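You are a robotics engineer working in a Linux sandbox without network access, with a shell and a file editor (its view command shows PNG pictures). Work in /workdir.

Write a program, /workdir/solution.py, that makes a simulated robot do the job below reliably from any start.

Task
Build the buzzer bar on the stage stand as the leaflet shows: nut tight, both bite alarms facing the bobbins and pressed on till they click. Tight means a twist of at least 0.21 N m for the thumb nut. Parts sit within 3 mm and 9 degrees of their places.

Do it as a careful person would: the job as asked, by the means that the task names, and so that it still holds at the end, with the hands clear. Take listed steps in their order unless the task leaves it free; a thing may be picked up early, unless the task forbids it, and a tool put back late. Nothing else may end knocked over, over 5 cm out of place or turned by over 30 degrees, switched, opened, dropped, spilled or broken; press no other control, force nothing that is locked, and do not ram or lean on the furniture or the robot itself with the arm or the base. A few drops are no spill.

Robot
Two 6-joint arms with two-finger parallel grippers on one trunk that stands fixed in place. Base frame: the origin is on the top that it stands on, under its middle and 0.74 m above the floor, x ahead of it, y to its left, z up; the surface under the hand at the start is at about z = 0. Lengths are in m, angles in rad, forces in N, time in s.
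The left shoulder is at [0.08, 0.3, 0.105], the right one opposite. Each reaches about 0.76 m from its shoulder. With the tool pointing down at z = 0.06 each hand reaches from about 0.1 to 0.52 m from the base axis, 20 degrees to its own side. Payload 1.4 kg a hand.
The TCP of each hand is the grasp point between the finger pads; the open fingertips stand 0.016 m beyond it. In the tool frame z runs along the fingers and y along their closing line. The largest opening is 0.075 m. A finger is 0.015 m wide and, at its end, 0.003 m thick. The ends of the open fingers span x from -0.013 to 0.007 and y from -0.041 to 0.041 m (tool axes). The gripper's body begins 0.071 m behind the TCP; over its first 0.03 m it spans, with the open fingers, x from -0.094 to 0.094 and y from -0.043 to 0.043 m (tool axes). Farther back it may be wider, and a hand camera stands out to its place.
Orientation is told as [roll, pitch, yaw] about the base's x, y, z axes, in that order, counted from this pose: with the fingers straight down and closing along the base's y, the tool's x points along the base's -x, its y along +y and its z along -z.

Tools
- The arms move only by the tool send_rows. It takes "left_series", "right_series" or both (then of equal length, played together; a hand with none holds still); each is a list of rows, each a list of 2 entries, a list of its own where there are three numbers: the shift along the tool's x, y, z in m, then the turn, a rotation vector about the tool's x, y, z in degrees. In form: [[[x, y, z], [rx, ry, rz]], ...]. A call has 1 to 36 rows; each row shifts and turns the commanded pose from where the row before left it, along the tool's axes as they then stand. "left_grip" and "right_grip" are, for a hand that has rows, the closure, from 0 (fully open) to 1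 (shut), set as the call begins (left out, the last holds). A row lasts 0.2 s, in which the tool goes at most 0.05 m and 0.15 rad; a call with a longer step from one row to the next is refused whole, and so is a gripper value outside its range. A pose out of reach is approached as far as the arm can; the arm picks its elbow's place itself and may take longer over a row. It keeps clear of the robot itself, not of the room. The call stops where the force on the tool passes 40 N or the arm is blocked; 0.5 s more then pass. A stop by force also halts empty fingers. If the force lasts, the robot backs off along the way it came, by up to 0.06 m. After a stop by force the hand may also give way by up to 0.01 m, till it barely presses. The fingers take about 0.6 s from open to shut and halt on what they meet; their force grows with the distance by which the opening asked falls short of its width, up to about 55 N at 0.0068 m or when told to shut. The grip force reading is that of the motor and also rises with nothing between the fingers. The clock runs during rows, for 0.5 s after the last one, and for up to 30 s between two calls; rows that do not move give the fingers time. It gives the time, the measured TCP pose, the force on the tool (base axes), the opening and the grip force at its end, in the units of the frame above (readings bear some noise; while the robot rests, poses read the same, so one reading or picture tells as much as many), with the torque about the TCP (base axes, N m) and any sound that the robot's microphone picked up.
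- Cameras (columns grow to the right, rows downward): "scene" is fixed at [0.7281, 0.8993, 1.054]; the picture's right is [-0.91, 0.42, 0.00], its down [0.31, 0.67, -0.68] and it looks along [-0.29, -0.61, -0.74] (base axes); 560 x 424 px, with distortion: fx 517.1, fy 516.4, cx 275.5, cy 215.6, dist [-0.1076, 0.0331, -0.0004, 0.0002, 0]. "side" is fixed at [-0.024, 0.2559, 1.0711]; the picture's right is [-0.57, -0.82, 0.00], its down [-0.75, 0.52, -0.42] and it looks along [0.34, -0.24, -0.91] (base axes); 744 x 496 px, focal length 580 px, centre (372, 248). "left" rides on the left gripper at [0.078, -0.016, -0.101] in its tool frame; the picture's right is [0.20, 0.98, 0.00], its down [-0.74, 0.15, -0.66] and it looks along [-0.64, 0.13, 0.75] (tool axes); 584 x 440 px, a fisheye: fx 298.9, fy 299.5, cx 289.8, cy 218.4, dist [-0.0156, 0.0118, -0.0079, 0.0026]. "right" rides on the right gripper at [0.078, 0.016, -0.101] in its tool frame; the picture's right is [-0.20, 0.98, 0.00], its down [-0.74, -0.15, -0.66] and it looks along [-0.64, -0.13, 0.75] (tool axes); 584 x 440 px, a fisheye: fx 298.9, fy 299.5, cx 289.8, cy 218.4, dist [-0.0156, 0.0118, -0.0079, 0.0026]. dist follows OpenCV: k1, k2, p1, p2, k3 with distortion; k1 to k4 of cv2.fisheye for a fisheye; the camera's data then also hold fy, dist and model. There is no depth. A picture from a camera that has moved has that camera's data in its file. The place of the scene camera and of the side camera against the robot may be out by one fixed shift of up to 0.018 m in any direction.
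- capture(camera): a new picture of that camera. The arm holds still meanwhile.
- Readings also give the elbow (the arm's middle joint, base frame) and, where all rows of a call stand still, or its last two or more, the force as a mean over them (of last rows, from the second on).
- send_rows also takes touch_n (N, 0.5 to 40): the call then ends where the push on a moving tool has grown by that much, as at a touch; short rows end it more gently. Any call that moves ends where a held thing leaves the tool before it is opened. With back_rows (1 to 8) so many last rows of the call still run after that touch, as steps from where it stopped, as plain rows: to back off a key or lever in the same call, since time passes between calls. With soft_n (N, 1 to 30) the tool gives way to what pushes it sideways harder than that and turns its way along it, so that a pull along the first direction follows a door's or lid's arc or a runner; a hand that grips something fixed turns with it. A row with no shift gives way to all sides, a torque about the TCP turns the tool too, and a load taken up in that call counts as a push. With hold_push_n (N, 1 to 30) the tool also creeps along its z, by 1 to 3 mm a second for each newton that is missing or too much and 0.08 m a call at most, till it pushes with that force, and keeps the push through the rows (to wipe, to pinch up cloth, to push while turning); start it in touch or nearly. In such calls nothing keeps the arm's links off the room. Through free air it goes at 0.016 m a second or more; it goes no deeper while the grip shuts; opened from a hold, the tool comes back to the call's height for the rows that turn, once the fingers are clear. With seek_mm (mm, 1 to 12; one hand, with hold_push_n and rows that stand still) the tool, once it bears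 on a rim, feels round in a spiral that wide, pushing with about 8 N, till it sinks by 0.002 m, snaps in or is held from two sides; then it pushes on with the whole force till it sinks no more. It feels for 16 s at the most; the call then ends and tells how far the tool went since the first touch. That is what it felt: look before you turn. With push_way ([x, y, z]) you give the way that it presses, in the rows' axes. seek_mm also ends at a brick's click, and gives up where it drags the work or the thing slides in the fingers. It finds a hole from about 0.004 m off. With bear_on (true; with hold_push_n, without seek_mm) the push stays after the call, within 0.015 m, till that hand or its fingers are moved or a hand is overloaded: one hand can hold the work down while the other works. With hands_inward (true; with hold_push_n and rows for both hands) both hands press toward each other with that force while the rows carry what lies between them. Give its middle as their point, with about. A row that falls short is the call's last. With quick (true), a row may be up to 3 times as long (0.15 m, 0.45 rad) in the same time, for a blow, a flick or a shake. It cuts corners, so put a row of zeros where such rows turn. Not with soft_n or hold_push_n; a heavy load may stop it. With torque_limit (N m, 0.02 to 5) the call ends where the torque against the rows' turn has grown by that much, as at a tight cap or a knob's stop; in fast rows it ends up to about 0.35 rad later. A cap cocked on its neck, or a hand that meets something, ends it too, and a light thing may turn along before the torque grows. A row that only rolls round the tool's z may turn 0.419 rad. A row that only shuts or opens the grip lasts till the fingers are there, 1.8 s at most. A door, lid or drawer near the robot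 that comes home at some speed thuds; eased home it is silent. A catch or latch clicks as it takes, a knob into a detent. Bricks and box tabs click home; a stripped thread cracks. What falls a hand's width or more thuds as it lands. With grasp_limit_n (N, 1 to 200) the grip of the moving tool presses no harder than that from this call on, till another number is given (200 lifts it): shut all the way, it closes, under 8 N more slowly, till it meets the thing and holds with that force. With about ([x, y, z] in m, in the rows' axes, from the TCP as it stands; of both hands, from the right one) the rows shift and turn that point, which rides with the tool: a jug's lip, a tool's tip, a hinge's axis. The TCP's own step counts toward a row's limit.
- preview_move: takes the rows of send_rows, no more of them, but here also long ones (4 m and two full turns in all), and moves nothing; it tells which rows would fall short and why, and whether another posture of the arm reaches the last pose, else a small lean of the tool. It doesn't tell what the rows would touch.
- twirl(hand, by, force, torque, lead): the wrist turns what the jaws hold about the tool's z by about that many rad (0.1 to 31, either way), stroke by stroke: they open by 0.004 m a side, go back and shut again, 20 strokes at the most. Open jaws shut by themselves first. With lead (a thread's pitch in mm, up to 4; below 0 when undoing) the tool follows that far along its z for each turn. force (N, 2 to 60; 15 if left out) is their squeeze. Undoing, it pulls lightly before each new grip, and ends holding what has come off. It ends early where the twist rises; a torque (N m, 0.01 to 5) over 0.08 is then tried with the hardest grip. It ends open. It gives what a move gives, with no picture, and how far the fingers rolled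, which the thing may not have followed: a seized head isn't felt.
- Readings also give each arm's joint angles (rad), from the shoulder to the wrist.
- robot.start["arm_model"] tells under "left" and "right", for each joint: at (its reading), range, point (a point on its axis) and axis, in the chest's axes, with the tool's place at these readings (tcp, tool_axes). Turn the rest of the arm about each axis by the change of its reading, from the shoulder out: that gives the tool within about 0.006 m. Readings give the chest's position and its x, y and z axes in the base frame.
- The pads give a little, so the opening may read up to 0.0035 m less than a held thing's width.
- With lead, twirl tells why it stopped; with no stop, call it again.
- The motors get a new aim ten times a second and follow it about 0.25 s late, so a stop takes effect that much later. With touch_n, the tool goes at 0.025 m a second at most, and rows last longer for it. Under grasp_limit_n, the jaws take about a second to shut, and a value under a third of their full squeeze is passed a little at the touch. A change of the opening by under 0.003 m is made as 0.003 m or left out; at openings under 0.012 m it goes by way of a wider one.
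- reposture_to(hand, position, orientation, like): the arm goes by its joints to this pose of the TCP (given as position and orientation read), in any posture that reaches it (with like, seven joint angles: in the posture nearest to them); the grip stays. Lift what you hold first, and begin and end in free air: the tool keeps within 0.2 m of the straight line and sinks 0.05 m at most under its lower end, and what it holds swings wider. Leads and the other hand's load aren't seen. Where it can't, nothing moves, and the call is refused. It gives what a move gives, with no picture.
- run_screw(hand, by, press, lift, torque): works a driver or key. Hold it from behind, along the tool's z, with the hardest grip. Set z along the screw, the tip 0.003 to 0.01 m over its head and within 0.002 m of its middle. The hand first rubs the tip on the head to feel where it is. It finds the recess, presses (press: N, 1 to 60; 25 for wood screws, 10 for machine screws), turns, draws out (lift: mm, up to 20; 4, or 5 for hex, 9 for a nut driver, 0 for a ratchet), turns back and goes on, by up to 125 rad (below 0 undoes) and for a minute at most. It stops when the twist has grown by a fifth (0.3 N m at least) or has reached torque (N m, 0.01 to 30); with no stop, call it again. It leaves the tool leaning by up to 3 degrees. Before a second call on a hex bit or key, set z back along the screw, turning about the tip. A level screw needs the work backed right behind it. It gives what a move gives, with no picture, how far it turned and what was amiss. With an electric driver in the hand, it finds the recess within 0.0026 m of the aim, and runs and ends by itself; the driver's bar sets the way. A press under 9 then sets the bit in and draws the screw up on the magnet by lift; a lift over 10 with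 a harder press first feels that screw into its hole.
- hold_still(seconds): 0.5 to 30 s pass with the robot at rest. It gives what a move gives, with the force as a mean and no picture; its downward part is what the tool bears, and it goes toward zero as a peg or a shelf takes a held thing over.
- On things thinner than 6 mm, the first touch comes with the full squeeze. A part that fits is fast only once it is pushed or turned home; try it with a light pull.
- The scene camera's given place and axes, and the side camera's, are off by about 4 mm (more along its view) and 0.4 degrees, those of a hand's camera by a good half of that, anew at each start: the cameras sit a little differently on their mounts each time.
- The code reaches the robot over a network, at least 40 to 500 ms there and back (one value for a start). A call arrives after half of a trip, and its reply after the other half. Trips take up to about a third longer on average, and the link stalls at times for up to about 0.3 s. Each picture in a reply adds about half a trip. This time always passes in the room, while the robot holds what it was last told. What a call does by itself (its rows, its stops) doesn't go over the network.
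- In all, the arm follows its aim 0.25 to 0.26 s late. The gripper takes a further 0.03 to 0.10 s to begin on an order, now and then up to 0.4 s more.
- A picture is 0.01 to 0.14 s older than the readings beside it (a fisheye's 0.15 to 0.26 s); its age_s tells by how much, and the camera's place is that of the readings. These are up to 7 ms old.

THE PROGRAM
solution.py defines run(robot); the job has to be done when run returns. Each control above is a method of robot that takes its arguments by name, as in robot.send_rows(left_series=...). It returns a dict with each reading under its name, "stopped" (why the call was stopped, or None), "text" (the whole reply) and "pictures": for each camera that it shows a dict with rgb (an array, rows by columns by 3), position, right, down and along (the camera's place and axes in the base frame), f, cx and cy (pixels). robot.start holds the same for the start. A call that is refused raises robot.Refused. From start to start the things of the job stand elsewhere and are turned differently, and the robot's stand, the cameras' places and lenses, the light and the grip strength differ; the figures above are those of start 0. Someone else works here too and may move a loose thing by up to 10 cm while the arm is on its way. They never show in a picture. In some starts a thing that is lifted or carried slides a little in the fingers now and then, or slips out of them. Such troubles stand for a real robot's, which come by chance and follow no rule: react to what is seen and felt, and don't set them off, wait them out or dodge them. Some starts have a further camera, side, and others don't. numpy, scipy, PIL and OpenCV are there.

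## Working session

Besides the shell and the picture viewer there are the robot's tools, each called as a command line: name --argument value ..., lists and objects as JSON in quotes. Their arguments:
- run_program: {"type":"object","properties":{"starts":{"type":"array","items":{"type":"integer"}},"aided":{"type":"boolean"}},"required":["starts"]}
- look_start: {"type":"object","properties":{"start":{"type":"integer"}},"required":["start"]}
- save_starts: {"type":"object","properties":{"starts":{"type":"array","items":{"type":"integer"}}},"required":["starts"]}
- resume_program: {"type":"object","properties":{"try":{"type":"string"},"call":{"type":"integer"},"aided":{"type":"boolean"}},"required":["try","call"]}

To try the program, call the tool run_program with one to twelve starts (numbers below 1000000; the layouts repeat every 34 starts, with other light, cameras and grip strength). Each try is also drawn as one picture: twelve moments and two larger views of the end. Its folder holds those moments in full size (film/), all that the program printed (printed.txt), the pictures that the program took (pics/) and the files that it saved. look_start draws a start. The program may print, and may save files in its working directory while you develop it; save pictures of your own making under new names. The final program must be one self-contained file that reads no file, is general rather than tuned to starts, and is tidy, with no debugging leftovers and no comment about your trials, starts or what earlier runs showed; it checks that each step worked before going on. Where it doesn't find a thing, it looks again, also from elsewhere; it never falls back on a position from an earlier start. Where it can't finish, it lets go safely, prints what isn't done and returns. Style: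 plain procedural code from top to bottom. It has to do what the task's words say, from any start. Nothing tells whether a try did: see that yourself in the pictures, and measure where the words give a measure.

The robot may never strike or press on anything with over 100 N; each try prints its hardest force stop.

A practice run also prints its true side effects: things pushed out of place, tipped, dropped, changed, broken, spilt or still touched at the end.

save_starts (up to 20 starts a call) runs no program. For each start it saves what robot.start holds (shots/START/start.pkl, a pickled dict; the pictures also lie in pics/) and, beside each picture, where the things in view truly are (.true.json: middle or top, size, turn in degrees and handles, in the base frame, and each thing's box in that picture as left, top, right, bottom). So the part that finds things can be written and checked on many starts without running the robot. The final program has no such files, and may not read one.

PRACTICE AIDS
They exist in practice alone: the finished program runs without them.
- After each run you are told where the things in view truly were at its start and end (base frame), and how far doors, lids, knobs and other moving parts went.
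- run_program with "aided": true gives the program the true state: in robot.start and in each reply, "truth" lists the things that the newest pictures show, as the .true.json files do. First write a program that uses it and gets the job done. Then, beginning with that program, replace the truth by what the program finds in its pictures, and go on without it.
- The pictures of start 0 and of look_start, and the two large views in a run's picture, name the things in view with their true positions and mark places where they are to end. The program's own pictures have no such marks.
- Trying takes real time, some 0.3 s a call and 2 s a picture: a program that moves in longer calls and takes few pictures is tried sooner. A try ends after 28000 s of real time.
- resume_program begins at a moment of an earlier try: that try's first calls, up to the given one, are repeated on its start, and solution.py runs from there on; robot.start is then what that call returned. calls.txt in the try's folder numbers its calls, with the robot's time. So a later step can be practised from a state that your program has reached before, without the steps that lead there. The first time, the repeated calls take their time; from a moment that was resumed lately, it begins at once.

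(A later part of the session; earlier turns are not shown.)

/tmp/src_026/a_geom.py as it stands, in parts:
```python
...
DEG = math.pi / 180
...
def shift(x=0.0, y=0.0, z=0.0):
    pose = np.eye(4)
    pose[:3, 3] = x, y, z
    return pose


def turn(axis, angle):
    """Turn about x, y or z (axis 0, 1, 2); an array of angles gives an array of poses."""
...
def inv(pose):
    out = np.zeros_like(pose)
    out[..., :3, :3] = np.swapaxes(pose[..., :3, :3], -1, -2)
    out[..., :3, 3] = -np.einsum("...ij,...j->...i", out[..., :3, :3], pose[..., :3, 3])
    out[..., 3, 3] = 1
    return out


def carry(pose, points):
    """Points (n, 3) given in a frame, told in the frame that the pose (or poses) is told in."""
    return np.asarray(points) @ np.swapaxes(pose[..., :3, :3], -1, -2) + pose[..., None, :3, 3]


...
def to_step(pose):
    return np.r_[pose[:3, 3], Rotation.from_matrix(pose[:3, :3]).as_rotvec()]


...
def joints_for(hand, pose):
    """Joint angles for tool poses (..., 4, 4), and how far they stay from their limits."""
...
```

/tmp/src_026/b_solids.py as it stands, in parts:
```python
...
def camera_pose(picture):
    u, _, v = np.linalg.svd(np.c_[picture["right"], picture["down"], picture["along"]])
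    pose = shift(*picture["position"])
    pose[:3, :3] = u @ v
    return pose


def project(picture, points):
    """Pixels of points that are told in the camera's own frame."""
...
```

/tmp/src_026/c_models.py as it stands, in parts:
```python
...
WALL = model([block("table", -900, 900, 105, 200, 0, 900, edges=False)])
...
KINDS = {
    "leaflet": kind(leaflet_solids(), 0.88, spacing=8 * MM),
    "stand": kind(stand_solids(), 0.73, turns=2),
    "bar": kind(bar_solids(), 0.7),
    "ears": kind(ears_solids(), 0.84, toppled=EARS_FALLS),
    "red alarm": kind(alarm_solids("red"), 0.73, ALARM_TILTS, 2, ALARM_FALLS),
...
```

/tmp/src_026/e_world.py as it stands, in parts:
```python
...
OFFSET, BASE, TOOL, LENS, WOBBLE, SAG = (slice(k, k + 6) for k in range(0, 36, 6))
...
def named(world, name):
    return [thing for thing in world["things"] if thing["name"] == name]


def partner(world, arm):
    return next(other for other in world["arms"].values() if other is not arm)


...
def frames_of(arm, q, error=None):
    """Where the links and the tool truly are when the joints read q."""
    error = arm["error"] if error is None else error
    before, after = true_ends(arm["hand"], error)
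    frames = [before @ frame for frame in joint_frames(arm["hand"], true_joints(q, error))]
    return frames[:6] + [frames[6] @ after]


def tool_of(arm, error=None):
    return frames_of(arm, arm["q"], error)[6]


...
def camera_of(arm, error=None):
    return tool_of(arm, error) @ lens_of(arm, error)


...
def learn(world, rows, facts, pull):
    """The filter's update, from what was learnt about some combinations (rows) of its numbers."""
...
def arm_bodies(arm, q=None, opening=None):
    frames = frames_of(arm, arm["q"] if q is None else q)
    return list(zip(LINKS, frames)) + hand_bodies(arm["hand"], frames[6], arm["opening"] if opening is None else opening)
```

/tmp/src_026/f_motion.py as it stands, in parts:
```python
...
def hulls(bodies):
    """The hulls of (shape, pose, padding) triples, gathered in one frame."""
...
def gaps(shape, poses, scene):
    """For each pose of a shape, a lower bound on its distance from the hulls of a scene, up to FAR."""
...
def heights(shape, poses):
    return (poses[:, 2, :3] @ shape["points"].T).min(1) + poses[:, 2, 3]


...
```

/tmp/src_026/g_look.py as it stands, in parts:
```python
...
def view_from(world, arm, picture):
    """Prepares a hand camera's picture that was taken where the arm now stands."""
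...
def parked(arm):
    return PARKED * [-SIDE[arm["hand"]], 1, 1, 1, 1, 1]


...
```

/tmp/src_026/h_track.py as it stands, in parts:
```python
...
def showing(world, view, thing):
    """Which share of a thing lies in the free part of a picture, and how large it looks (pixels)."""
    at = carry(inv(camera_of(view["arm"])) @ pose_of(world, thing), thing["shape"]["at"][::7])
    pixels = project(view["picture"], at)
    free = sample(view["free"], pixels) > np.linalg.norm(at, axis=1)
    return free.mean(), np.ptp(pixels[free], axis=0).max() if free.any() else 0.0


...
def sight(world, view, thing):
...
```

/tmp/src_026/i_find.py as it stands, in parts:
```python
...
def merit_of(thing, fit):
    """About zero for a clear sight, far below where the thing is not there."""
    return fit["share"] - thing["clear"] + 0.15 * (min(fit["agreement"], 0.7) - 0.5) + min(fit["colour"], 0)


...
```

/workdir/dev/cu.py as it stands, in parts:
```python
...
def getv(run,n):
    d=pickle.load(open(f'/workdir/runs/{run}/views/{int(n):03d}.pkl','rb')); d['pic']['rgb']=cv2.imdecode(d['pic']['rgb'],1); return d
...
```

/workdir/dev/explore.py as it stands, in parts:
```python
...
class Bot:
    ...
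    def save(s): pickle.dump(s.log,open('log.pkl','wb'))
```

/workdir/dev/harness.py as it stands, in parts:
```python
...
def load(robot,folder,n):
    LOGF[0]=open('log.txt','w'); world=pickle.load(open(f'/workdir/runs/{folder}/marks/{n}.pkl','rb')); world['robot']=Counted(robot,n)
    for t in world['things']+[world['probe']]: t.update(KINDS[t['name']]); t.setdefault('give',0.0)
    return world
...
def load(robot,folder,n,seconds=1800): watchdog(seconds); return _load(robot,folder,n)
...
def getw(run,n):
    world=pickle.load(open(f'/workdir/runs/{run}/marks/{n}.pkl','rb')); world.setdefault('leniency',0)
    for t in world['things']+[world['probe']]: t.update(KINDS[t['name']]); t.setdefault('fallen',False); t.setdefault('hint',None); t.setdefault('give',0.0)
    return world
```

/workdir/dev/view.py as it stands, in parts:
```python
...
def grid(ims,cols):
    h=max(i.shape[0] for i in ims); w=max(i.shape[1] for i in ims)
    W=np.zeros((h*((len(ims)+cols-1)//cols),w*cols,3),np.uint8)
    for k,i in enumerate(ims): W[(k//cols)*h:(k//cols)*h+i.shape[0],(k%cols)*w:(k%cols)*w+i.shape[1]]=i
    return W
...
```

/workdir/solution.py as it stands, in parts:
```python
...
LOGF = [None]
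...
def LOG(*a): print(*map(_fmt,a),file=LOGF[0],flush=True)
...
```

View /workdir/pics/a.png

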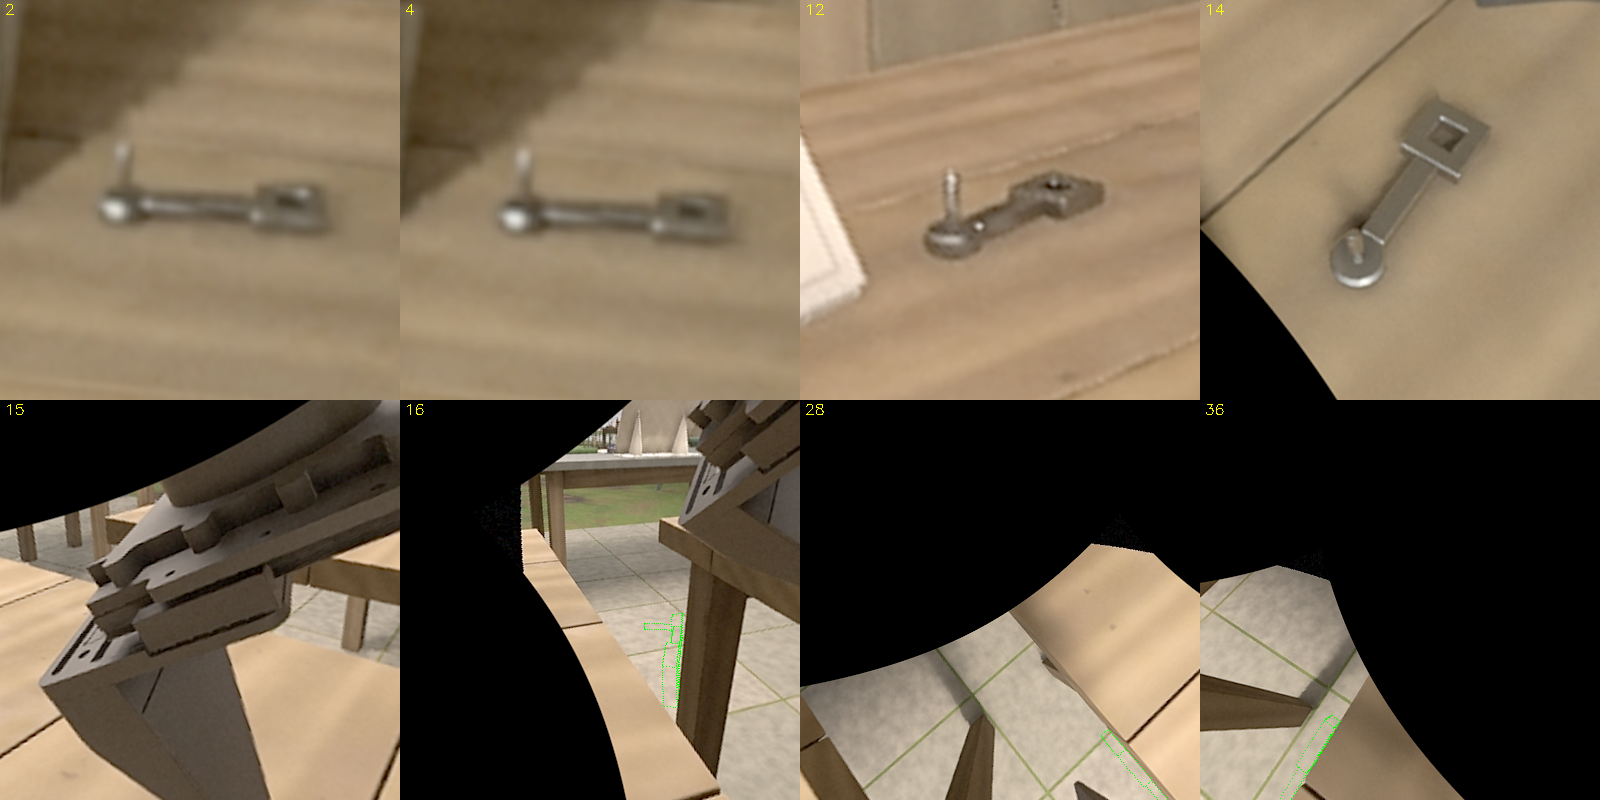

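```bash
cd /workdir; sed -n 497,537p runs/026_start143/log.txt | cut -c1-200 | grep -vE "seen (leaflet|peg|.*bobbin|.*alarm)"; echo ...; sed -n 1181,1300p runs/026_start143/log.txt | grep -vE "(seen|vague|unclear) (leaflet|.*bobbin|blue alarm|ears|arm|bar|nut|stand)" | cut -c1-200; grep -n "site" runs/026_start143/log.txt
```

```text
closed 25.000 25.600 31.500
look 53 right
   seen stand True 0.261 94.963 -0.100 1.440 {sha=0.69 agr=0.12 col=0.00 see=0.35 bar=0.75 len=324 step=1.1}
   seen arm True 0.875 101.814 0.071 2.214 {sha=0.61 agr=0.67 col=0.00 see=0.79 bar=1.00 len=381 step=0.9}
   seen bar True 0.378 73.570 0.119 1.368 {sha=0.84 agr=0.36 col=0.00 see=0.35 bar=0.95 len=360 step=2.6}
   seen ears True 0.675 341.417 -0.107 1.264 {sha=0.76 agr=0.34 col=0.00 see=0.64 bar=1.00 len=1131 step=1.3}
PUT arm [ 0.226 -0.066  0.   ]
go right 0.697
look 54 right
   seen stand True 1.000 133.724 -0.093 1.168 {sha=0.71 agr=0.02 col=0.00 see=1.00 bar=0.81 len=726 step=1.4}
   shifted arm {sha=0.55 agr=0.44 col=0.00 see=0.79 bar=1.00 len=371 step=0.8}
   seen arm True 0.875 102.708 0.103 15.741 {sha=0.64 agr=0.89 col=0.00 see=0.92 bar=1.00 len=294 step=2.4}
   seen bar True 0.685 96.271 0.160 0.814 {sha=0.83 agr=0.76 col=0.00 see=0.54 bar=0.93 len=335 step=3.2}
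   seen nut True 1.000 32.157 -0.105 0.778 {sha=0.89 agr=-0.46 col=0.00 see=1.00 bar=0.73 len=101 step=0.9}
   seen ears True 0.272 104.603 0.024 0.796 {sha=0.89 agr=0.35 col=0.00 see=0.27 bar=1.00 len=221 step=1.6}
   unclear peg block True 7.726 -0.171 {sha=0.57 agr=0.11 col=0.00 see=0.66 bar=1.00 len=273 step=0.2}
HALT stopped in row 4 (right hand): the force on the tool passed its limit at 50 N (the readings are from after the stop); the commanded pose is now the measured one [] [-3.2, 1.1, 17.0]
down [ -0.475   1.082  10.552  37.219 -22.918 -12.344] [-3.2, 1.1, 17.0]
look 55 right
   seen stand True 1.000 123.392 -0.083 1.178 {sha=0.66 agr=0.40 col=0.00 see=1.00 bar=0.87 len=681 step=1.9}
   seen arm True 1.000 70.160 -0.045 3.689 {sha=0.51 agr=0.59 col=0.00 see=1.00 bar=1.00 len=349 step=1.6}
   seen bar True 0.780 115.540 0.169 0.691 {sha=0.88 agr=0.43 col=0.00 see=0.71 bar=0.90 len=414 step=3.4}
   seen nut True 1.000 30.092 -0.157 0.588 {sha=0.91 agr=-0.95 col=0.00 see=1.00 bar=0.52 len=54 step=0.7}
   seen ears True 0.496 158.824 -0.038 0.680 {sha=0.88 agr=-0.03 col=0.00 see=0.49 bar=1.00 len=376 step=1.2}
   unclear peg block True 7.629 -0.132 {sha=0.62 agr=0.00 col=0.00 see=0.66 bar=1.00 len=260 step=0.4}
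   seen arm True 0.913 23.689 0.113 0.683 {sha=0.65 agr=0.94 col=0.00 see=0.76 bar=0.83 len=86 step=3.0}
   vague peg block False 0.775 97.458 -0.138 7.592 {sha=0.62 agr=0.00 col=0.00 see=0.67 bar=1.00 len=268 step=0.4}
hint peg block [ 0.527  0.356 -1.384] [0. 0. 1.] 1.223 {sha=0.60 agr=0.81 col=0.00 see=1.00 bar=0.91 len=148 step=1.0}
go right 0.689
...
MARK step red alarm 395 736.400 look 112
go right 0.506
PICK red alarm left 0.801 0.070 0.377 [-0.004  0.01   0.048  2.145 -1.937  0.936] [0.612 0.188 0.027]
go left 0.868
look 113 left
   shifted blue bobbin {sha=0.69 agr=0.55 col=0.72 see=1.00 bar=1.00 len=233 step=5.8}
   vague red alarm False 1.000 118.096 -0.786 1.443 {sha=0.06 agr=-0.29 col=0.00 see=1.00 bar=1.00 len=473 step=2.4}
   seen peg block True 0.900 112.956 -0.198 5.716 {sha=0.51 agr=0.33 col=0.00 see=1.00 bar=1.00 len=302 step=3.8}
found red bobbin [ 0.624  0.317 -0.371] [0. 0. 1.] 2.142 {sha=0.80 agr=0.59 col=0.64 see=1.00 bar=0.89 len=143 step=4.4}
pick: not there [-0.  0.  0. -0. -0. -0.]
go left 0.212
look 114 left
   seen peg block True 0.950 135.518 0.136 6.602 {sha=0.79 agr=0.77 col=0.00 see=0.93 bar=1.00 len=373 step=1.7}
   seen red alarm True 1.000 142.592 -0.005 1.346 {sha=0.69 agr=0.89 col=0.78 see=1.00 bar=1.00 len=655 step=6.3}
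hint red bobbin [ 0.645  0.375 -0.377] [0. 0. 1.] 1.416 {sha=0.85 agr=0.77 col=0.80 see=0.65 bar=1.00 len=128 step=3.2}
no plan red alarm
go left 0.129
look 115 left
   seen peg block True 0.775 176.470 0.149 9.036 {sha=0.89 agr=0.07 col=0.00 see=0.61 bar=1.00 len=362 step=3.1}
found red bobbin [ 0.671  0.394 -0.618] [0. 0. 1.] 2.612 {sha=0.83 agr=0.82 col=0.90 see=1.00 bar=1.00 len=273 step=3.8}
go left 0.211
look 116 left
found red bobbin [ 0.643  0.379 -0.888] [0. 0. 1.] 2.475 {sha=0.81 agr=0.30 col=0.80 see=1.00 bar=1.00 len=312 step=0.4}
go left 0.140
look 117 left
go left 0.165
look 118 left
   seen peg block True 0.425 110.175 0.297 5.757 {sha=0.95 agr=0.84 col=0.00 see=0.66 bar=1.00 len=348 step=3.0}
   seen red alarm True 1.000 123.877 0.070 0.990 {sha=0.77 agr=0.96 col=0.86 see=1.00 bar=1.00 len=507 step=2.0}
go left 0.155
look 119 left
   seen red alarm True 0.657 79.412 0.062 0.813 {sha=0.77 agr=0.65 col=0.00 see=0.69 bar=1.00 len=300 step=2.1}
PICK red alarm left 1.917 0.070 0.377 [-0.004  0.01   0.048  2.145 -1.937  0.936] [0.612 0.188 0.027]
go left 0.256
look 120 left
   seen peg block True 0.925 113.587 -0.114 5.617 {sha=0.58 agr=0.43 col=0.00 see=0.91 bar=0.95 len=250 step=3.7}
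   shifted red bobbin {sha=0.78 agr=0.46 col=0.66 see=1.00 bar=1.00 len=181 step=5.1}
   shifted red alarm {sha=0.25 agr=0.36 col=0.00 see=1.00 bar=1.00 len=476 step=5.3}
   seen red alarm True 1.000 118.773 -0.023 18.041 {sha=0.70 agr=0.58 col=0.00 see=1.00 bar=1.00 len=476 step=7.4}
look 121 left
   vague peg block True 0.575 116.442 -0.392 5.799 {sha=0.45 agr=-0.56 col=0.00 see=0.79 bar=0.84 len=195 step=2.9}
   vague red alarm False 1.000 135.336 -0.642 1.521 {sha=0.18 agr=-0.08 col=0.00 see=1.00 bar=1.00 len=503 step=4.0}
pick: not there [ 0.004  0.002 -0.004  0.001 -0.009  0.016]
go left 0.467
look 122 left
   seen peg block True 0.388 126.208 0.224 6.224 {sha=0.87 agr=0.90 col=0.00 see=0.65 bar=1.00 len=265 step=2.3}
   vague red alarm False 1.000 129.650 -0.513 1.822 {sha=0.23 agr=0.42 col=0.36 see=1.00 bar=1.00 len=513 step=2.6}
found red alarm [ 0.633  0.228 -2.043] [-1.  0.  0.] 2.537 {sha=0.79 agr=0.86 col=0.85 see=1.00 bar=1.00 len=442 step=0.8}
go left 0.127
look 123 left
   seen peg block True 0.787 76.888 0.187 4.890 {sha=0.84 agr=0.76 col=0.00 see=0.64 bar=1.00 len=191 step=2.6}
   seen red alarm True 1.000 110.260 0.087 1.202 {sha=0.79 agr=0.80 col=0.87 see=1.00 bar=1.00 len=406 step=1.0}
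go left 0.076
look 124 left
   seen peg block True 0.300 74.371 0.210 4.701 {sha=0.86 agr=0.93 col=0.00 see=0.47 bar=1.00 len=136 step=1.7}
   seen red alarm True 1.000 113.704 0.059 0.913 {sha=0.76 agr=0.73 col=0.71 see=1.00 bar=1.00 len=464 step=0.8}
no plan red alarm
RAKE red alarm left [0.562 0.168 0.019] [0.642 0.198 0.019] [ 0.532  0.433 -0.728]
go left 0.181
look 125 left
   seen peg block True 0.912 93.517 -0.107 5.127 {sha=0.56 agr=0.59 col=0.00 see=0.97 bar=1.00 len=259 step=3.2}
   seen red alarm True 1.000 107.344 0.068 0.986 {sha=0.81 agr=0.40 col=0.02 see=1.00 bar=1.00 len=421 step=2.8}
LOST red alarm
go left 0.265
look 126 left
   seen peg block True 0.825 108.499 0.223 6.998 {sha=0.88 agr=0.64 col=0.00 see=0.87 bar=1.00 len=374 step=2.4}
   unclear red alarm False 10.198 -0.721 {sha=0.22 agr=-0.90 col=0.14 see=1.00 bar=1.00 len=467 step=2.5}
   vague red alarm False 1.000 128.333 -0.719 10.198 {sha=0.22 agr=-0.90 col=0.14 see=1.00 bar=1.00 len=465 step=2.5}
found red alarm [0.69  0.246 0.919] [1. 0. 0.] 2.487 {sha=0.68 agr=0.76 col=0.82 see=1.00 bar=1.00 len=517 step=1.7}
go left 0.100
look 127 left
   seen peg block True 0.850 98.615 0.241 5.585 {sha=0.89 agr=0.79 col=0.00 see=0.86 bar=1.00 len=370 step=2.4}
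   seen red alarm True 1.000 122.438 0.028 1.277 {sha=0.73 agr=0.75 col=0.78 see=1.00 bar=1.00 len=470 step=0.9}
go left 0.064
look 128 left
   seen peg block True 0.312 107.184 0.309 5.741 {sha=0.96 agr=0.89 col=0.00 see=0.55 bar=1.00 len=245 step=3.0}
   seen red alarm True 1.000 107.676 0.036 0.893 {sha=0.74 agr=0.75 col=0.70 see=1.00 bar=1.00 len=473 step=0.9}
no plan red alarm
go left 0.046
look 129 left
   seen peg block True 0.675 93.853 0.245 5.820 {sha=0.89 agr=0.91 col=0.00 see=0.48 bar=1.00 len=185 step=1.6}
   seen red alarm True 1.000 108.600 0.093 0.768 {sha=0.79 agr=0.75 col=0.69 see=1.00 bar=1.00 len=464 step=2.4}
go left 0.068
look 130 left
   seen peg block True 1.000 119.955 0.192 6.760 {sha=0.84 agr=0.79 col=0.00 see=1.00 bar=1.00 len=415 step=1.5}
   seen red alarm True 0.723 87.165 0.178 0.882 {sha=0.88 agr=0.75 col=0.78 see=0.66 bar=1.00 len=339 step=1.6}
FLIP red alarm -0.902
no plan red alarm
144:site nut 0.093 0.093 False
145:site arm 0.336 0.336 False
146:site ears 0.282 0.282 False
147:site blue bobbin 0.074 0.128 False
```

View /workdir/runs/026_start143/film.png

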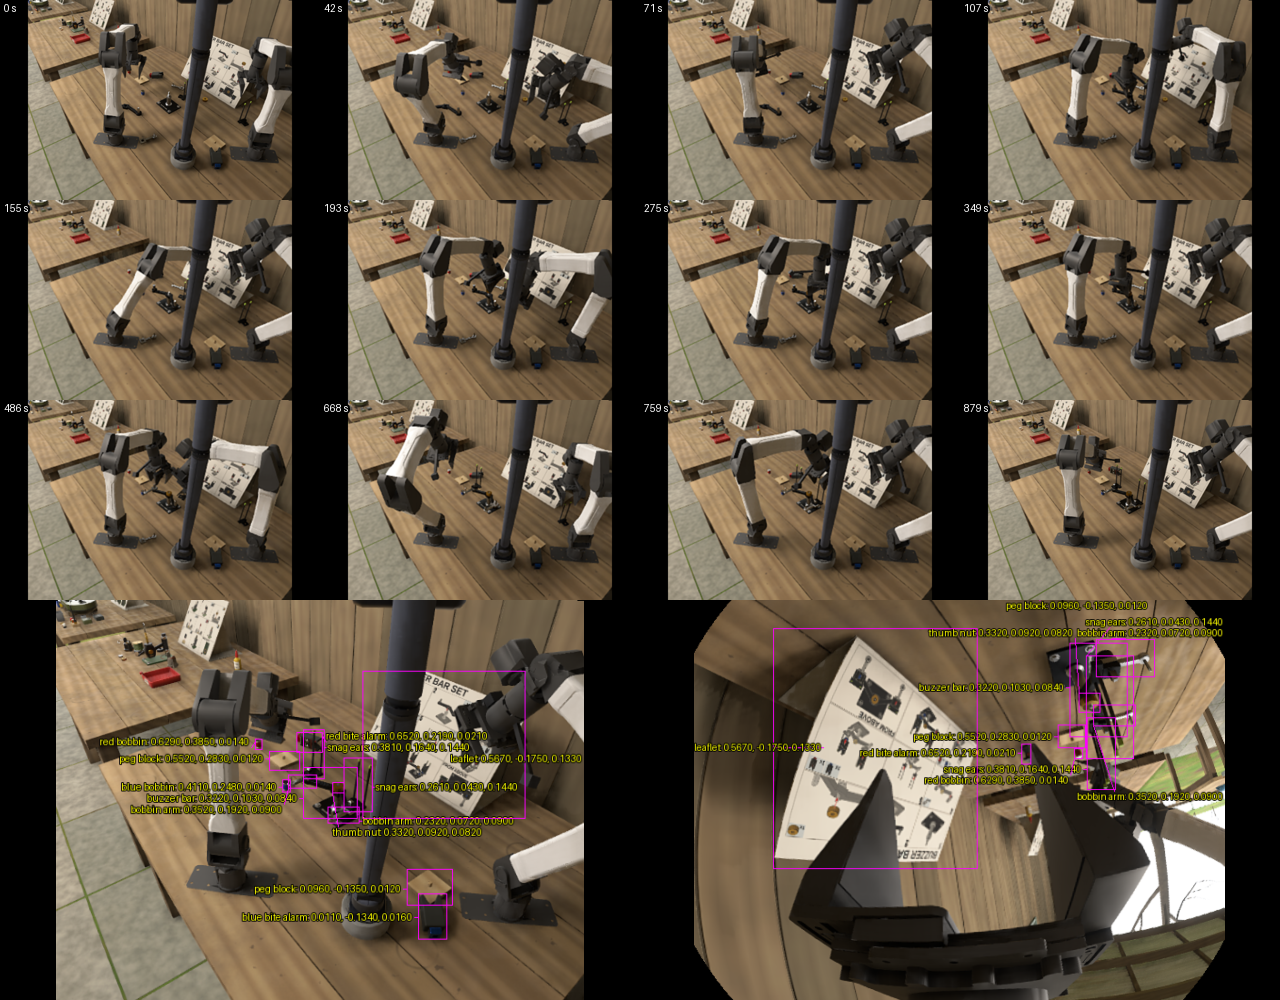

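```bash
cd /workdir/dev; python3 - <<'EOF'
from cu import *
run='026_start143'; out=[]
w=getw(run,395)
for n in (113,114,120,121,122,54):
    d=getv(run,n); p=d['pic']; Ci=inv(d['C']); im=cv2.resize(p['rgb'],None,fx=1,fy=1).copy()
    for nm,P,_,_ in d['things']:
        px=project(p,carry(Ci@P,KINDS[nm]['shape']['at'][::3]))
        for x,y in px.astype(int):
            if 0<=x<im.shape[1] and 0<=y<im.shape[0]: im[y,x]=(0,255,0)
    arm=w['arms'][d['hand']]; q=joints_for(d['hand'],camera_pose(p)@inv(arm['mount']))[0]; print(n,q,d['tool'][:3,3],d['tool'][:3,2])
    cv2.putText(im,str(n),(4,14),0,0.5,(255,255,0)); out.append(im)
V.save(V.grid(out,3))
for a in w['arms'].values(): print(a['error'][OFFSET]/DEG,a['error'][SAG]/DEG,a['error'][BASE]*1000)
EOF
```

```text
113 [-0.393  1.138  0.473  1.413 -0.89  -1.637] [0.601 0.173 0.063] [ 0.417  0.683 -0.599]
114 [-0.119  0.992  0.563  1.314 -0.162 -0.927] [0.59  0.22  0.075] [ 0.353  0.142 -0.925]
120 [-0.393  1.174  0.404  1.456 -0.893 -1.645] [0.601 0.173 0.065] [ 0.417  0.689 -0.593]
121 [-0.387  1.078  0.693  1.215 -0.911 -1.597] [0.606 0.178 0.041] [ 0.439  0.692 -0.573]
122 [ 0.143  0.765  1.086  1.37   0.495 -1.487] [0.514 0.238 0.084] [ 0.06  -0.451 -0.891]
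54 [ 0.834  0.008  2.153  0.818 -0.466 -1.227] [ 0.233 -0.071  0.04 ] [-0.24   0.428 -0.872]
[-0.342  0.236 -0.031 -4.665 -1.68   1.295] [ 0.     0.403  0.223  0.572 -0.483  0.   ] [ -5.749  -8.913   0.946  -5.131 -13.115  -4.097]
[-0.539  0.929  0.335 -0.807 -2.737 -0.481] [ 0.     0.342 -0.008  0.554 -0.386  0.   ] [  8.574  -9.168  -1.475  -6.075 -26.597  -7.626]
```

View /workdir/pics/a.png

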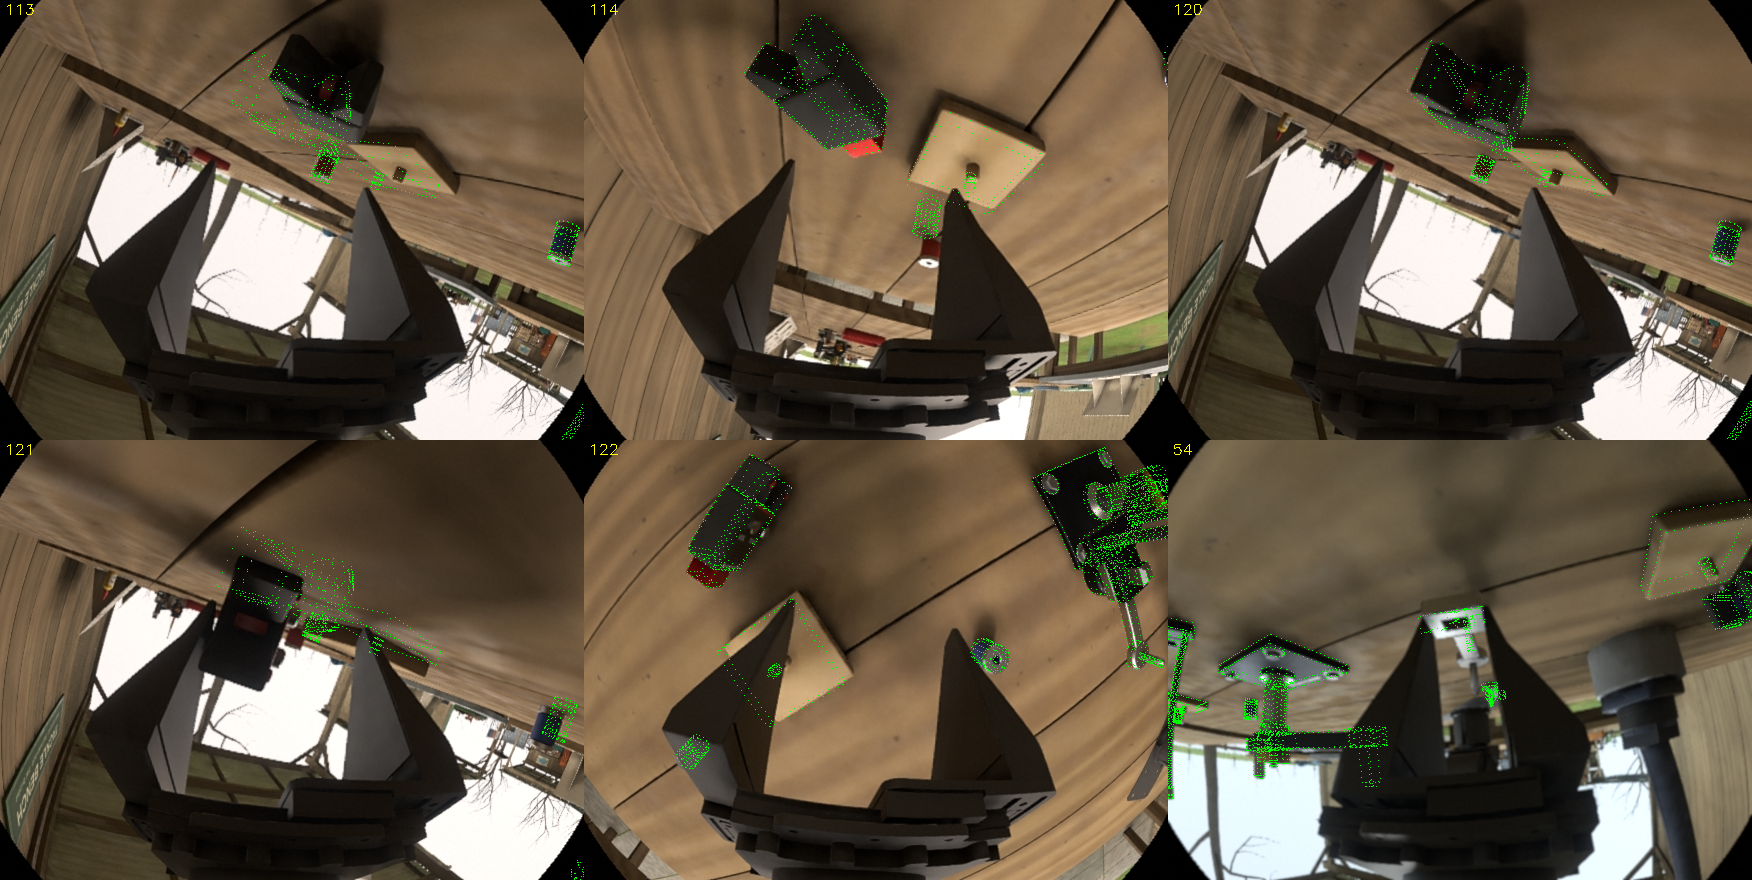

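```bash
cd /workdir; sed -n 395,425p runs/026_start143/calls.txt | cut -c1-260; ls runs/026_start143/pics | tail -5; python3 - <<'EOF'
import pickle,glob
s=pickle.load(open(sorted(glob.glob('/workdir/shots/*/start.pkl'))[0],'rb'))
for j in s['arm_model']['left']['joints']: print(j)
EOF
```

```text
395 736.5 s capture
396 758.9 s send_rows
397 764.6 s send_rows
398 764.8 s capture
399 771.7 s send_rows
400 771.9 s capture
401 791.5 s send_rows
402 791.6 s capture
403 795.2 s send_rows
404 795.3 s capture
405 797.9 s send_rows
406 798.0 s capture
407 800.1 s send_rows
408 800.3 s capture
409 802.5 s send_rows
410 802.7 s capture
411 828.2 s send_rows
412 828.3 s capture
413 830.4 s send_rows
414 830.6 s capture
415 836.9 s send_rows
416 837.1 s capture
417 843.5 s send_rows
418 843.6 s capture
419 846.1 s send_rows
420 846.2 s capture
421 850.4 s send_rows
422 850.5 s capture
423 852.7 s send_rows
424 854.2 s send_rows
425 855.2 s send_rows
485_left.png
487_left.json
487_left.png
489_left.json
489_left.png
  File "<stdin>", line 3, in <module>
KeyError: 'joints'
```

```bash
cd /workdir/dev; python3 - <<'EOF'
from cu import *
s=pickle.load(open(sorted(glob.glob('/workdir/shots/*/start.pkl'))[0],'rb'))
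print(s['arm_model']['left'])
run='026_start143'; w=getw(run,395)
for n in (112,113,114,120,121,122):
    d=getv(run,n); p=d['pic']; arm=w['arms'][d['hand']]; q=joints_for(d['hand'],camera_pose(p)@inv(arm['mount']))[0]
    print(n,'age',p.get('age_s'),'cam',d['C'][:3,3],'toolx',d['tool'][:3,0],'tooly',d['tool'][:3,1])
    if d['hand']=='left':
        for t in w['things']:
            b=arm_bodies(arm,q[None],0.07)
            g=[gaps(sh,P,hulls([(t['shape'],t['pose'],0.0)]))[0] for sh,P in b]
            if min(g)<0.04: print('    ',t['name'],np.round(g,3))
        print('    heights',[round(heights(sh,P)[0],3) for sh,P in b], 'wall',[round(gaps(sh,P,hulls([(WALL,named(w,'leaflet')[0]['pose'],0.0)]))[0],3) for sh,P in b])
EOF
```

```text
{'at': [0.00384, 0.43459, 0.0, 1.26728, 1.4378, 1.56748, 0.00576], 'range': [[-2.58309, 3.01942], [-1.53589, 2.05949], [0.0, 0.0], [0.03491, 3.05433], [-1.53589, 1.53589], [0.03491, 3.10669], [-2.05949, 2.05949]], 'point': [[0.06, 0.3, -0.0409], [0.08, 0.2999, 0.0], [0.08, 0.2999, 0.0], [0.1912, 0.2995, 0.2395], [0.4419, 0.2985, 0.2669], [0.4815, 0.2984, 0.193], [0.4421, 0.2984, 0.1576]], 'axis': [[0.0, 0.0, -1.0], [0.0039, 1.0, 0.0], [0.0, 0.0, 0.0], [0.0039, 1.0, 0.0], [0.0039, 1.0, 0.0], [1.0, -0.0039, 0.0019], [-0.0019, 0.0033, 1.0]], 'slides': [False, False, False, False, False, False, False], 'tcp': [0.3984, 0.2979, 0.0265], 'tool_axes': [[-1.0, -0.0018, -0.0019], [-0.0018, 1.0, -0.0033], [0.0019, -0.0033, -1.0]]}
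112 age 0.198 cam [ 0.41  -0.082  0.343] toolx [-0.752  0.021  0.659] tooly [0.612 0.392 0.687]
113 age 0.197 cam [0.568 0.05  0.067] toolx [-0.06  -0.637 -0.768] tooly [-0.907  0.357 -0.225]
     red alarm [0.05  0.05  0.05  0.05  0.05  0.02  0.018 0.05 ]
    heights [np.float64(0.055), np.float64(0.071), np.float64(0.186), np.float64(0.158), np.float64(0.151), np.float64(0.055), np.float64(0.038), np.float64(0.045)] wall [np.float64(0.05), np.float64(0.05), np.float64(0.05), np.float64(0.05), np.float64(0.05), np.float64(0.05), np.float64(0.05), np.float64(0.05)]
114 age 0.193 cam [0.516 0.141 0.143] toolx [-0.628 -0.697 -0.346] tooly [-0.694  0.703 -0.157]
     red alarm [0.05  0.05  0.05  0.05  0.05  0.034 0.03  0.05 ]
     peg block [0.05  0.05  0.05  0.05  0.05  0.05  0.034 0.05 ]
    heights [np.float64(0.055), np.float64(0.07), np.float64(0.221), np.float64(0.206), np.float64(0.21), np.float64(0.065), np.float64(0.053), np.float64(0.124)] wall [np.float64(0.05), np.float64(0.05), np.float64(0.05), np.float64(0.05), np.float64(0.05), np.float64(0.05), np.float64(0.05), np.float64(0.05)]
120 age 0.185 cam [0.569 0.05  0.068] toolx [-0.049 -0.634 -0.772] tooly [-0.908  0.35  -0.231]
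     ears [0.05  0.047 0.038 0.05  0.05  0.05  0.05  0.05 ]
     red alarm [0.05  0.05  0.05  0.05  0.05  0.02  0.018 0.05 ]
    heights [np.float64(0.055), np.float64(0.071), np.float64(0.179), np.float64(0.158), np.float64(0.151), np.float64(0.055), np.float64(0.038), np.float64(0.044)] wall [np.float64(0.05), np.float64(0.05), np.float64(0.05), np.float64(0.05), np.float64(0.05), np.float64(0.05), np.float64(0.05), np.float64(0.05)]
121 age 0.182 cam [0.572 0.055 0.042] toolx [-0.05  -0.618 -0.784] tooly [-0.897  0.373 -0.237]
     ears [0.05  0.05  0.033 0.05  0.05  0.05  0.05  0.05 ]
     red alarm [0.05  0.05  0.05  0.05  0.05  0.002 0.014 0.041]
     peg block [0.05  0.05  0.05  0.05  0.05  0.05  0.024 0.05 ]
    heights [np.float64(0.055), np.float64(0.07), np.float64(0.195), np.float64(0.132), np.float64(0.125), np.float64(0.033), np.float64(0.016), np.float64(0.019)] wall [np.float64(0.05), np.float64(0.05), np.float64(0.05), np.float64(0.05), np.float64(0.05), np.float64(0.05), np.float64(0.05), np.float64(0.05)]
122 age 0.177 cam [0.524 0.215 0.209] toolx [ 0.009 -0.892  0.452] tooly [-0.998 -0.035 -0.05 ]
    heights [np.float64(0.055), np.float64(0.071), np.float64(0.247), np.float64(0.181), np.float64(0.181), np.float64(0.068), np.float64(0.064), np.float64(0.095)] wall [np.float64(0.05), np.float64(0.05), np.float64(0.05), np.float64(0.05), np.float64(0.05), np.float64(0.05), np.float64(0.05), np.float64(0.05)]
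```

```bash
cd /workdir/dev; cat > camfit.py <<'EOF'
# camfit.py run mark view... : how far the camera was from the filter's belief
from cu import *
LOGF[0]=sys.stdout
run,mark=sys.argv[1:3]; out=[]
for n in sys.argv[3:]:
    w=getw(run,mark); d=getv(run,n); arm=w['arms'][d['hand']]; arm['opening']=d['opening']; arm['load']=None; partner(w,arm)['q']=parked(partner(w,arm))
    view=view_from(w,arm,d['pic']); at=np.arange(len(w['cov']))[arm['at']][WOBBLE]
    w['cov'][at,at]+=np.r_[[0.008]*3,[1.5*DEG]*3]**2; T0=tool_of(arm); C0=camera_of(arm)
    for name in ('red alarm','blue bobbin','peg block','red alarm'):
        for t in named(w,name):
            if showing(w,view,t)[0]>0.5:
                fit=sight(w,view,t)
                if fit: 
                    LOG(name,merit_of(t,fit),fit)
                    if merit_of(t,fit)>-0.1: learn(w,*fit['lesson'])
    T=tool_of(arm); C=camera_of(arm)
    print(n,'q',arm['q'],'tool shift',(T-T0)[:3,3]*1e3,'cam shift',(C-C0)[:3,3]*1e3,'turn(world)',to_step(T@inv(T0))[3:]/DEG)
    J=np.array([to_step(shift(*-T0[:3,3])@frames_of(arm,arm['q']+1e-5*e)[6]@inv(T)@shift(*T0[:3,3]))/1e-5 for e in np.eye(6)]).T
    print('   joints',np.linalg.lstsq(J*np.r_[[1e3]*3,[100]*3][:,None],np.r_[(T-T0)[:3,3],to_step(T@inv(T0))[3:]]*np.r_[[1e3]*3,[100]*3],rcond=1e-2)[0]/DEG)
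    im=d['pic']['rgb'].copy()
    for t in w['things']:
        for x,y in project(d['pic'],carry(inv(C)@t['pose'],t['shape']['at'][::3])).astype(int):
            if 0<=x<im.shape[1] and 0<=y<im.shape[0]: im[y,x]=(0,255,0)
    out.append(im)
V.save(V.grid(out,3))
EOF
python3 camfit.py 026_start143 395 113 114 120 118 119 122
```

```text
red alarm -0.018 {sha=0.71 agr=0.53 col=0.00 see=1.00 bar=1.00 len=475 step=2.9}
blue bobbin 0.126 {sha=0.80 agr=0.74 col=0.89 see=1.00 bar=1.00 len=237 step=1.2}
peg block -0.219 {sha=0.48 agr=0.35 col=0.00 see=1.00 bar=0.98 len=285 step=3.3}
red alarm -0.019 {sha=0.71 agr=0.52 col=0.00 see=1.00 bar=1.00 len=475 step=2.6}
113 q [-0.393  1.138  0.473  1.413 -0.89  -1.637] tool shift [ 7.869 -1.666 15.219] cam shift [ 8.298 -1.75  15.942] turn(world) [-0.978 -2.413  0.299]
   joints [ 0.143  1.785 -6.593  2.361 -0.081 -0.236]
red alarm 0.086 {sha=0.79 agr=0.89 col=0.77 see=1.00 bar=1.00 len=658 step=0.8}
peg block 0.136 {sha=0.79 agr=0.77 col=0.00 see=0.93 bar=1.00 len=375 step=1.7}
red alarm 0.087 {sha=0.79 agr=0.89 col=0.77 see=1.00 bar=1.00 len=656 step=0.3}
114 q [-0.119  0.992  0.563  1.314 -0.162 -0.927] tool shift [-4.27   0.196 -1.96 ] cam shift [-5.417  1.128 -2.14 ] turn(world) [-0.211 -0.361 -0.527]
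   joints [ 0.049 -4.301  8.781 -4.945  0.354  0.495]
red alarm -0.017 {sha=0.70 agr=0.58 col=0.00 see=1.00 bar=1.00 len=472 step=1.4}
blue bobbin 0.115 {sha=0.79 agr=0.78 col=0.93 see=1.00 bar=1.00 len=246 step=1.3}
peg block -0.150 {sha=0.55 agr=0.40 col=0.00 see=0.92 bar=0.96 len=258 step=3.8}
red alarm -0.018 {sha=0.70 agr=0.58 col=0.00 see=1.00 bar=1.00 len=474 step=0.9}
120 q [-0.393  1.174  0.404  1.456 -0.893 -1.645] tool shift [0.787 0.374 7.025] cam shift [1.262 0.27  7.525] turn(world) [-0.526 -1.131  0.264]
   joints [ 0.063 -0.665 -0.183  0.163 -0.008 -0.549]
red alarm 0.070 {sha=0.77 agr=0.96 col=0.87 see=1.00 bar=1.00 len=504 step=0.5}
blue bobbin 0.181 {sha=0.85 agr=0.86 col=0.89 see=0.87 bar=1.00 len=230 step=1.3}
red alarm 0.068 {sha=0.77 agr=0.96 col=0.87 see=1.00 bar=1.00 len=502 step=0.9}
118 q [ 0.088  0.651  1.195  0.81   0.336 -1.531] tool shift [ 1.238 -2.849 -0.842] cam shift [ 2.038 -3.556 -0.779] turn(world) [ 0.488  0.532 -0.227]
   joints [-0.46   0.787 -1.517  1.248 -0.572  0.083]
red alarm 0.061 {sha=0.77 agr=0.65 col=0.00 see=0.69 bar=1.00 len=302 step=0.5}
blue bobbin 0.133 {sha=0.80 agr=0.85 col=0.89 see=1.00 bar=1.00 len=253 step=1.5}
red alarm 0.066 {sha=0.77 agr=0.65 col=0.00 see=0.68 bar=1.00 len=296 step=0.8}
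119 q [-0.169  0.813  1.097  0.875  0.351 -1.534] tool shift [-0.285 -1.577  0.129] cam shift [ 0.184 -1.621  0.311] turn(world) [ 0.108  0.299 -0.205]
   joints [-0.176  0.391 -0.854  0.793 -0.034  0.049]
red alarm -0.384 {sha=0.36 agr=0.43 col=0.78 see=1.00 bar=1.00 len=539 step=1.9}
blue bobbin 0.159 {sha=0.83 agr=0.88 col=0.88 see=0.59 bar=1.00 len=168 step=0.7}
red alarm -0.381 {sha=0.36 agr=0.42 col=0.76 see=1.00 bar=1.00 len=527 step=3.4}
122 q [ 0.143  0.765  1.086  1.37   0.495 -1.487] tool shift [-1.028 -0.232  2.56 ] cam shift [-1.353 -0.289  2.575] turn(world) [ 0.029 -0.157  0.039]
   joints [-0.016 -0.526  0.323  0.018 -0.008 -0.06 ]
```

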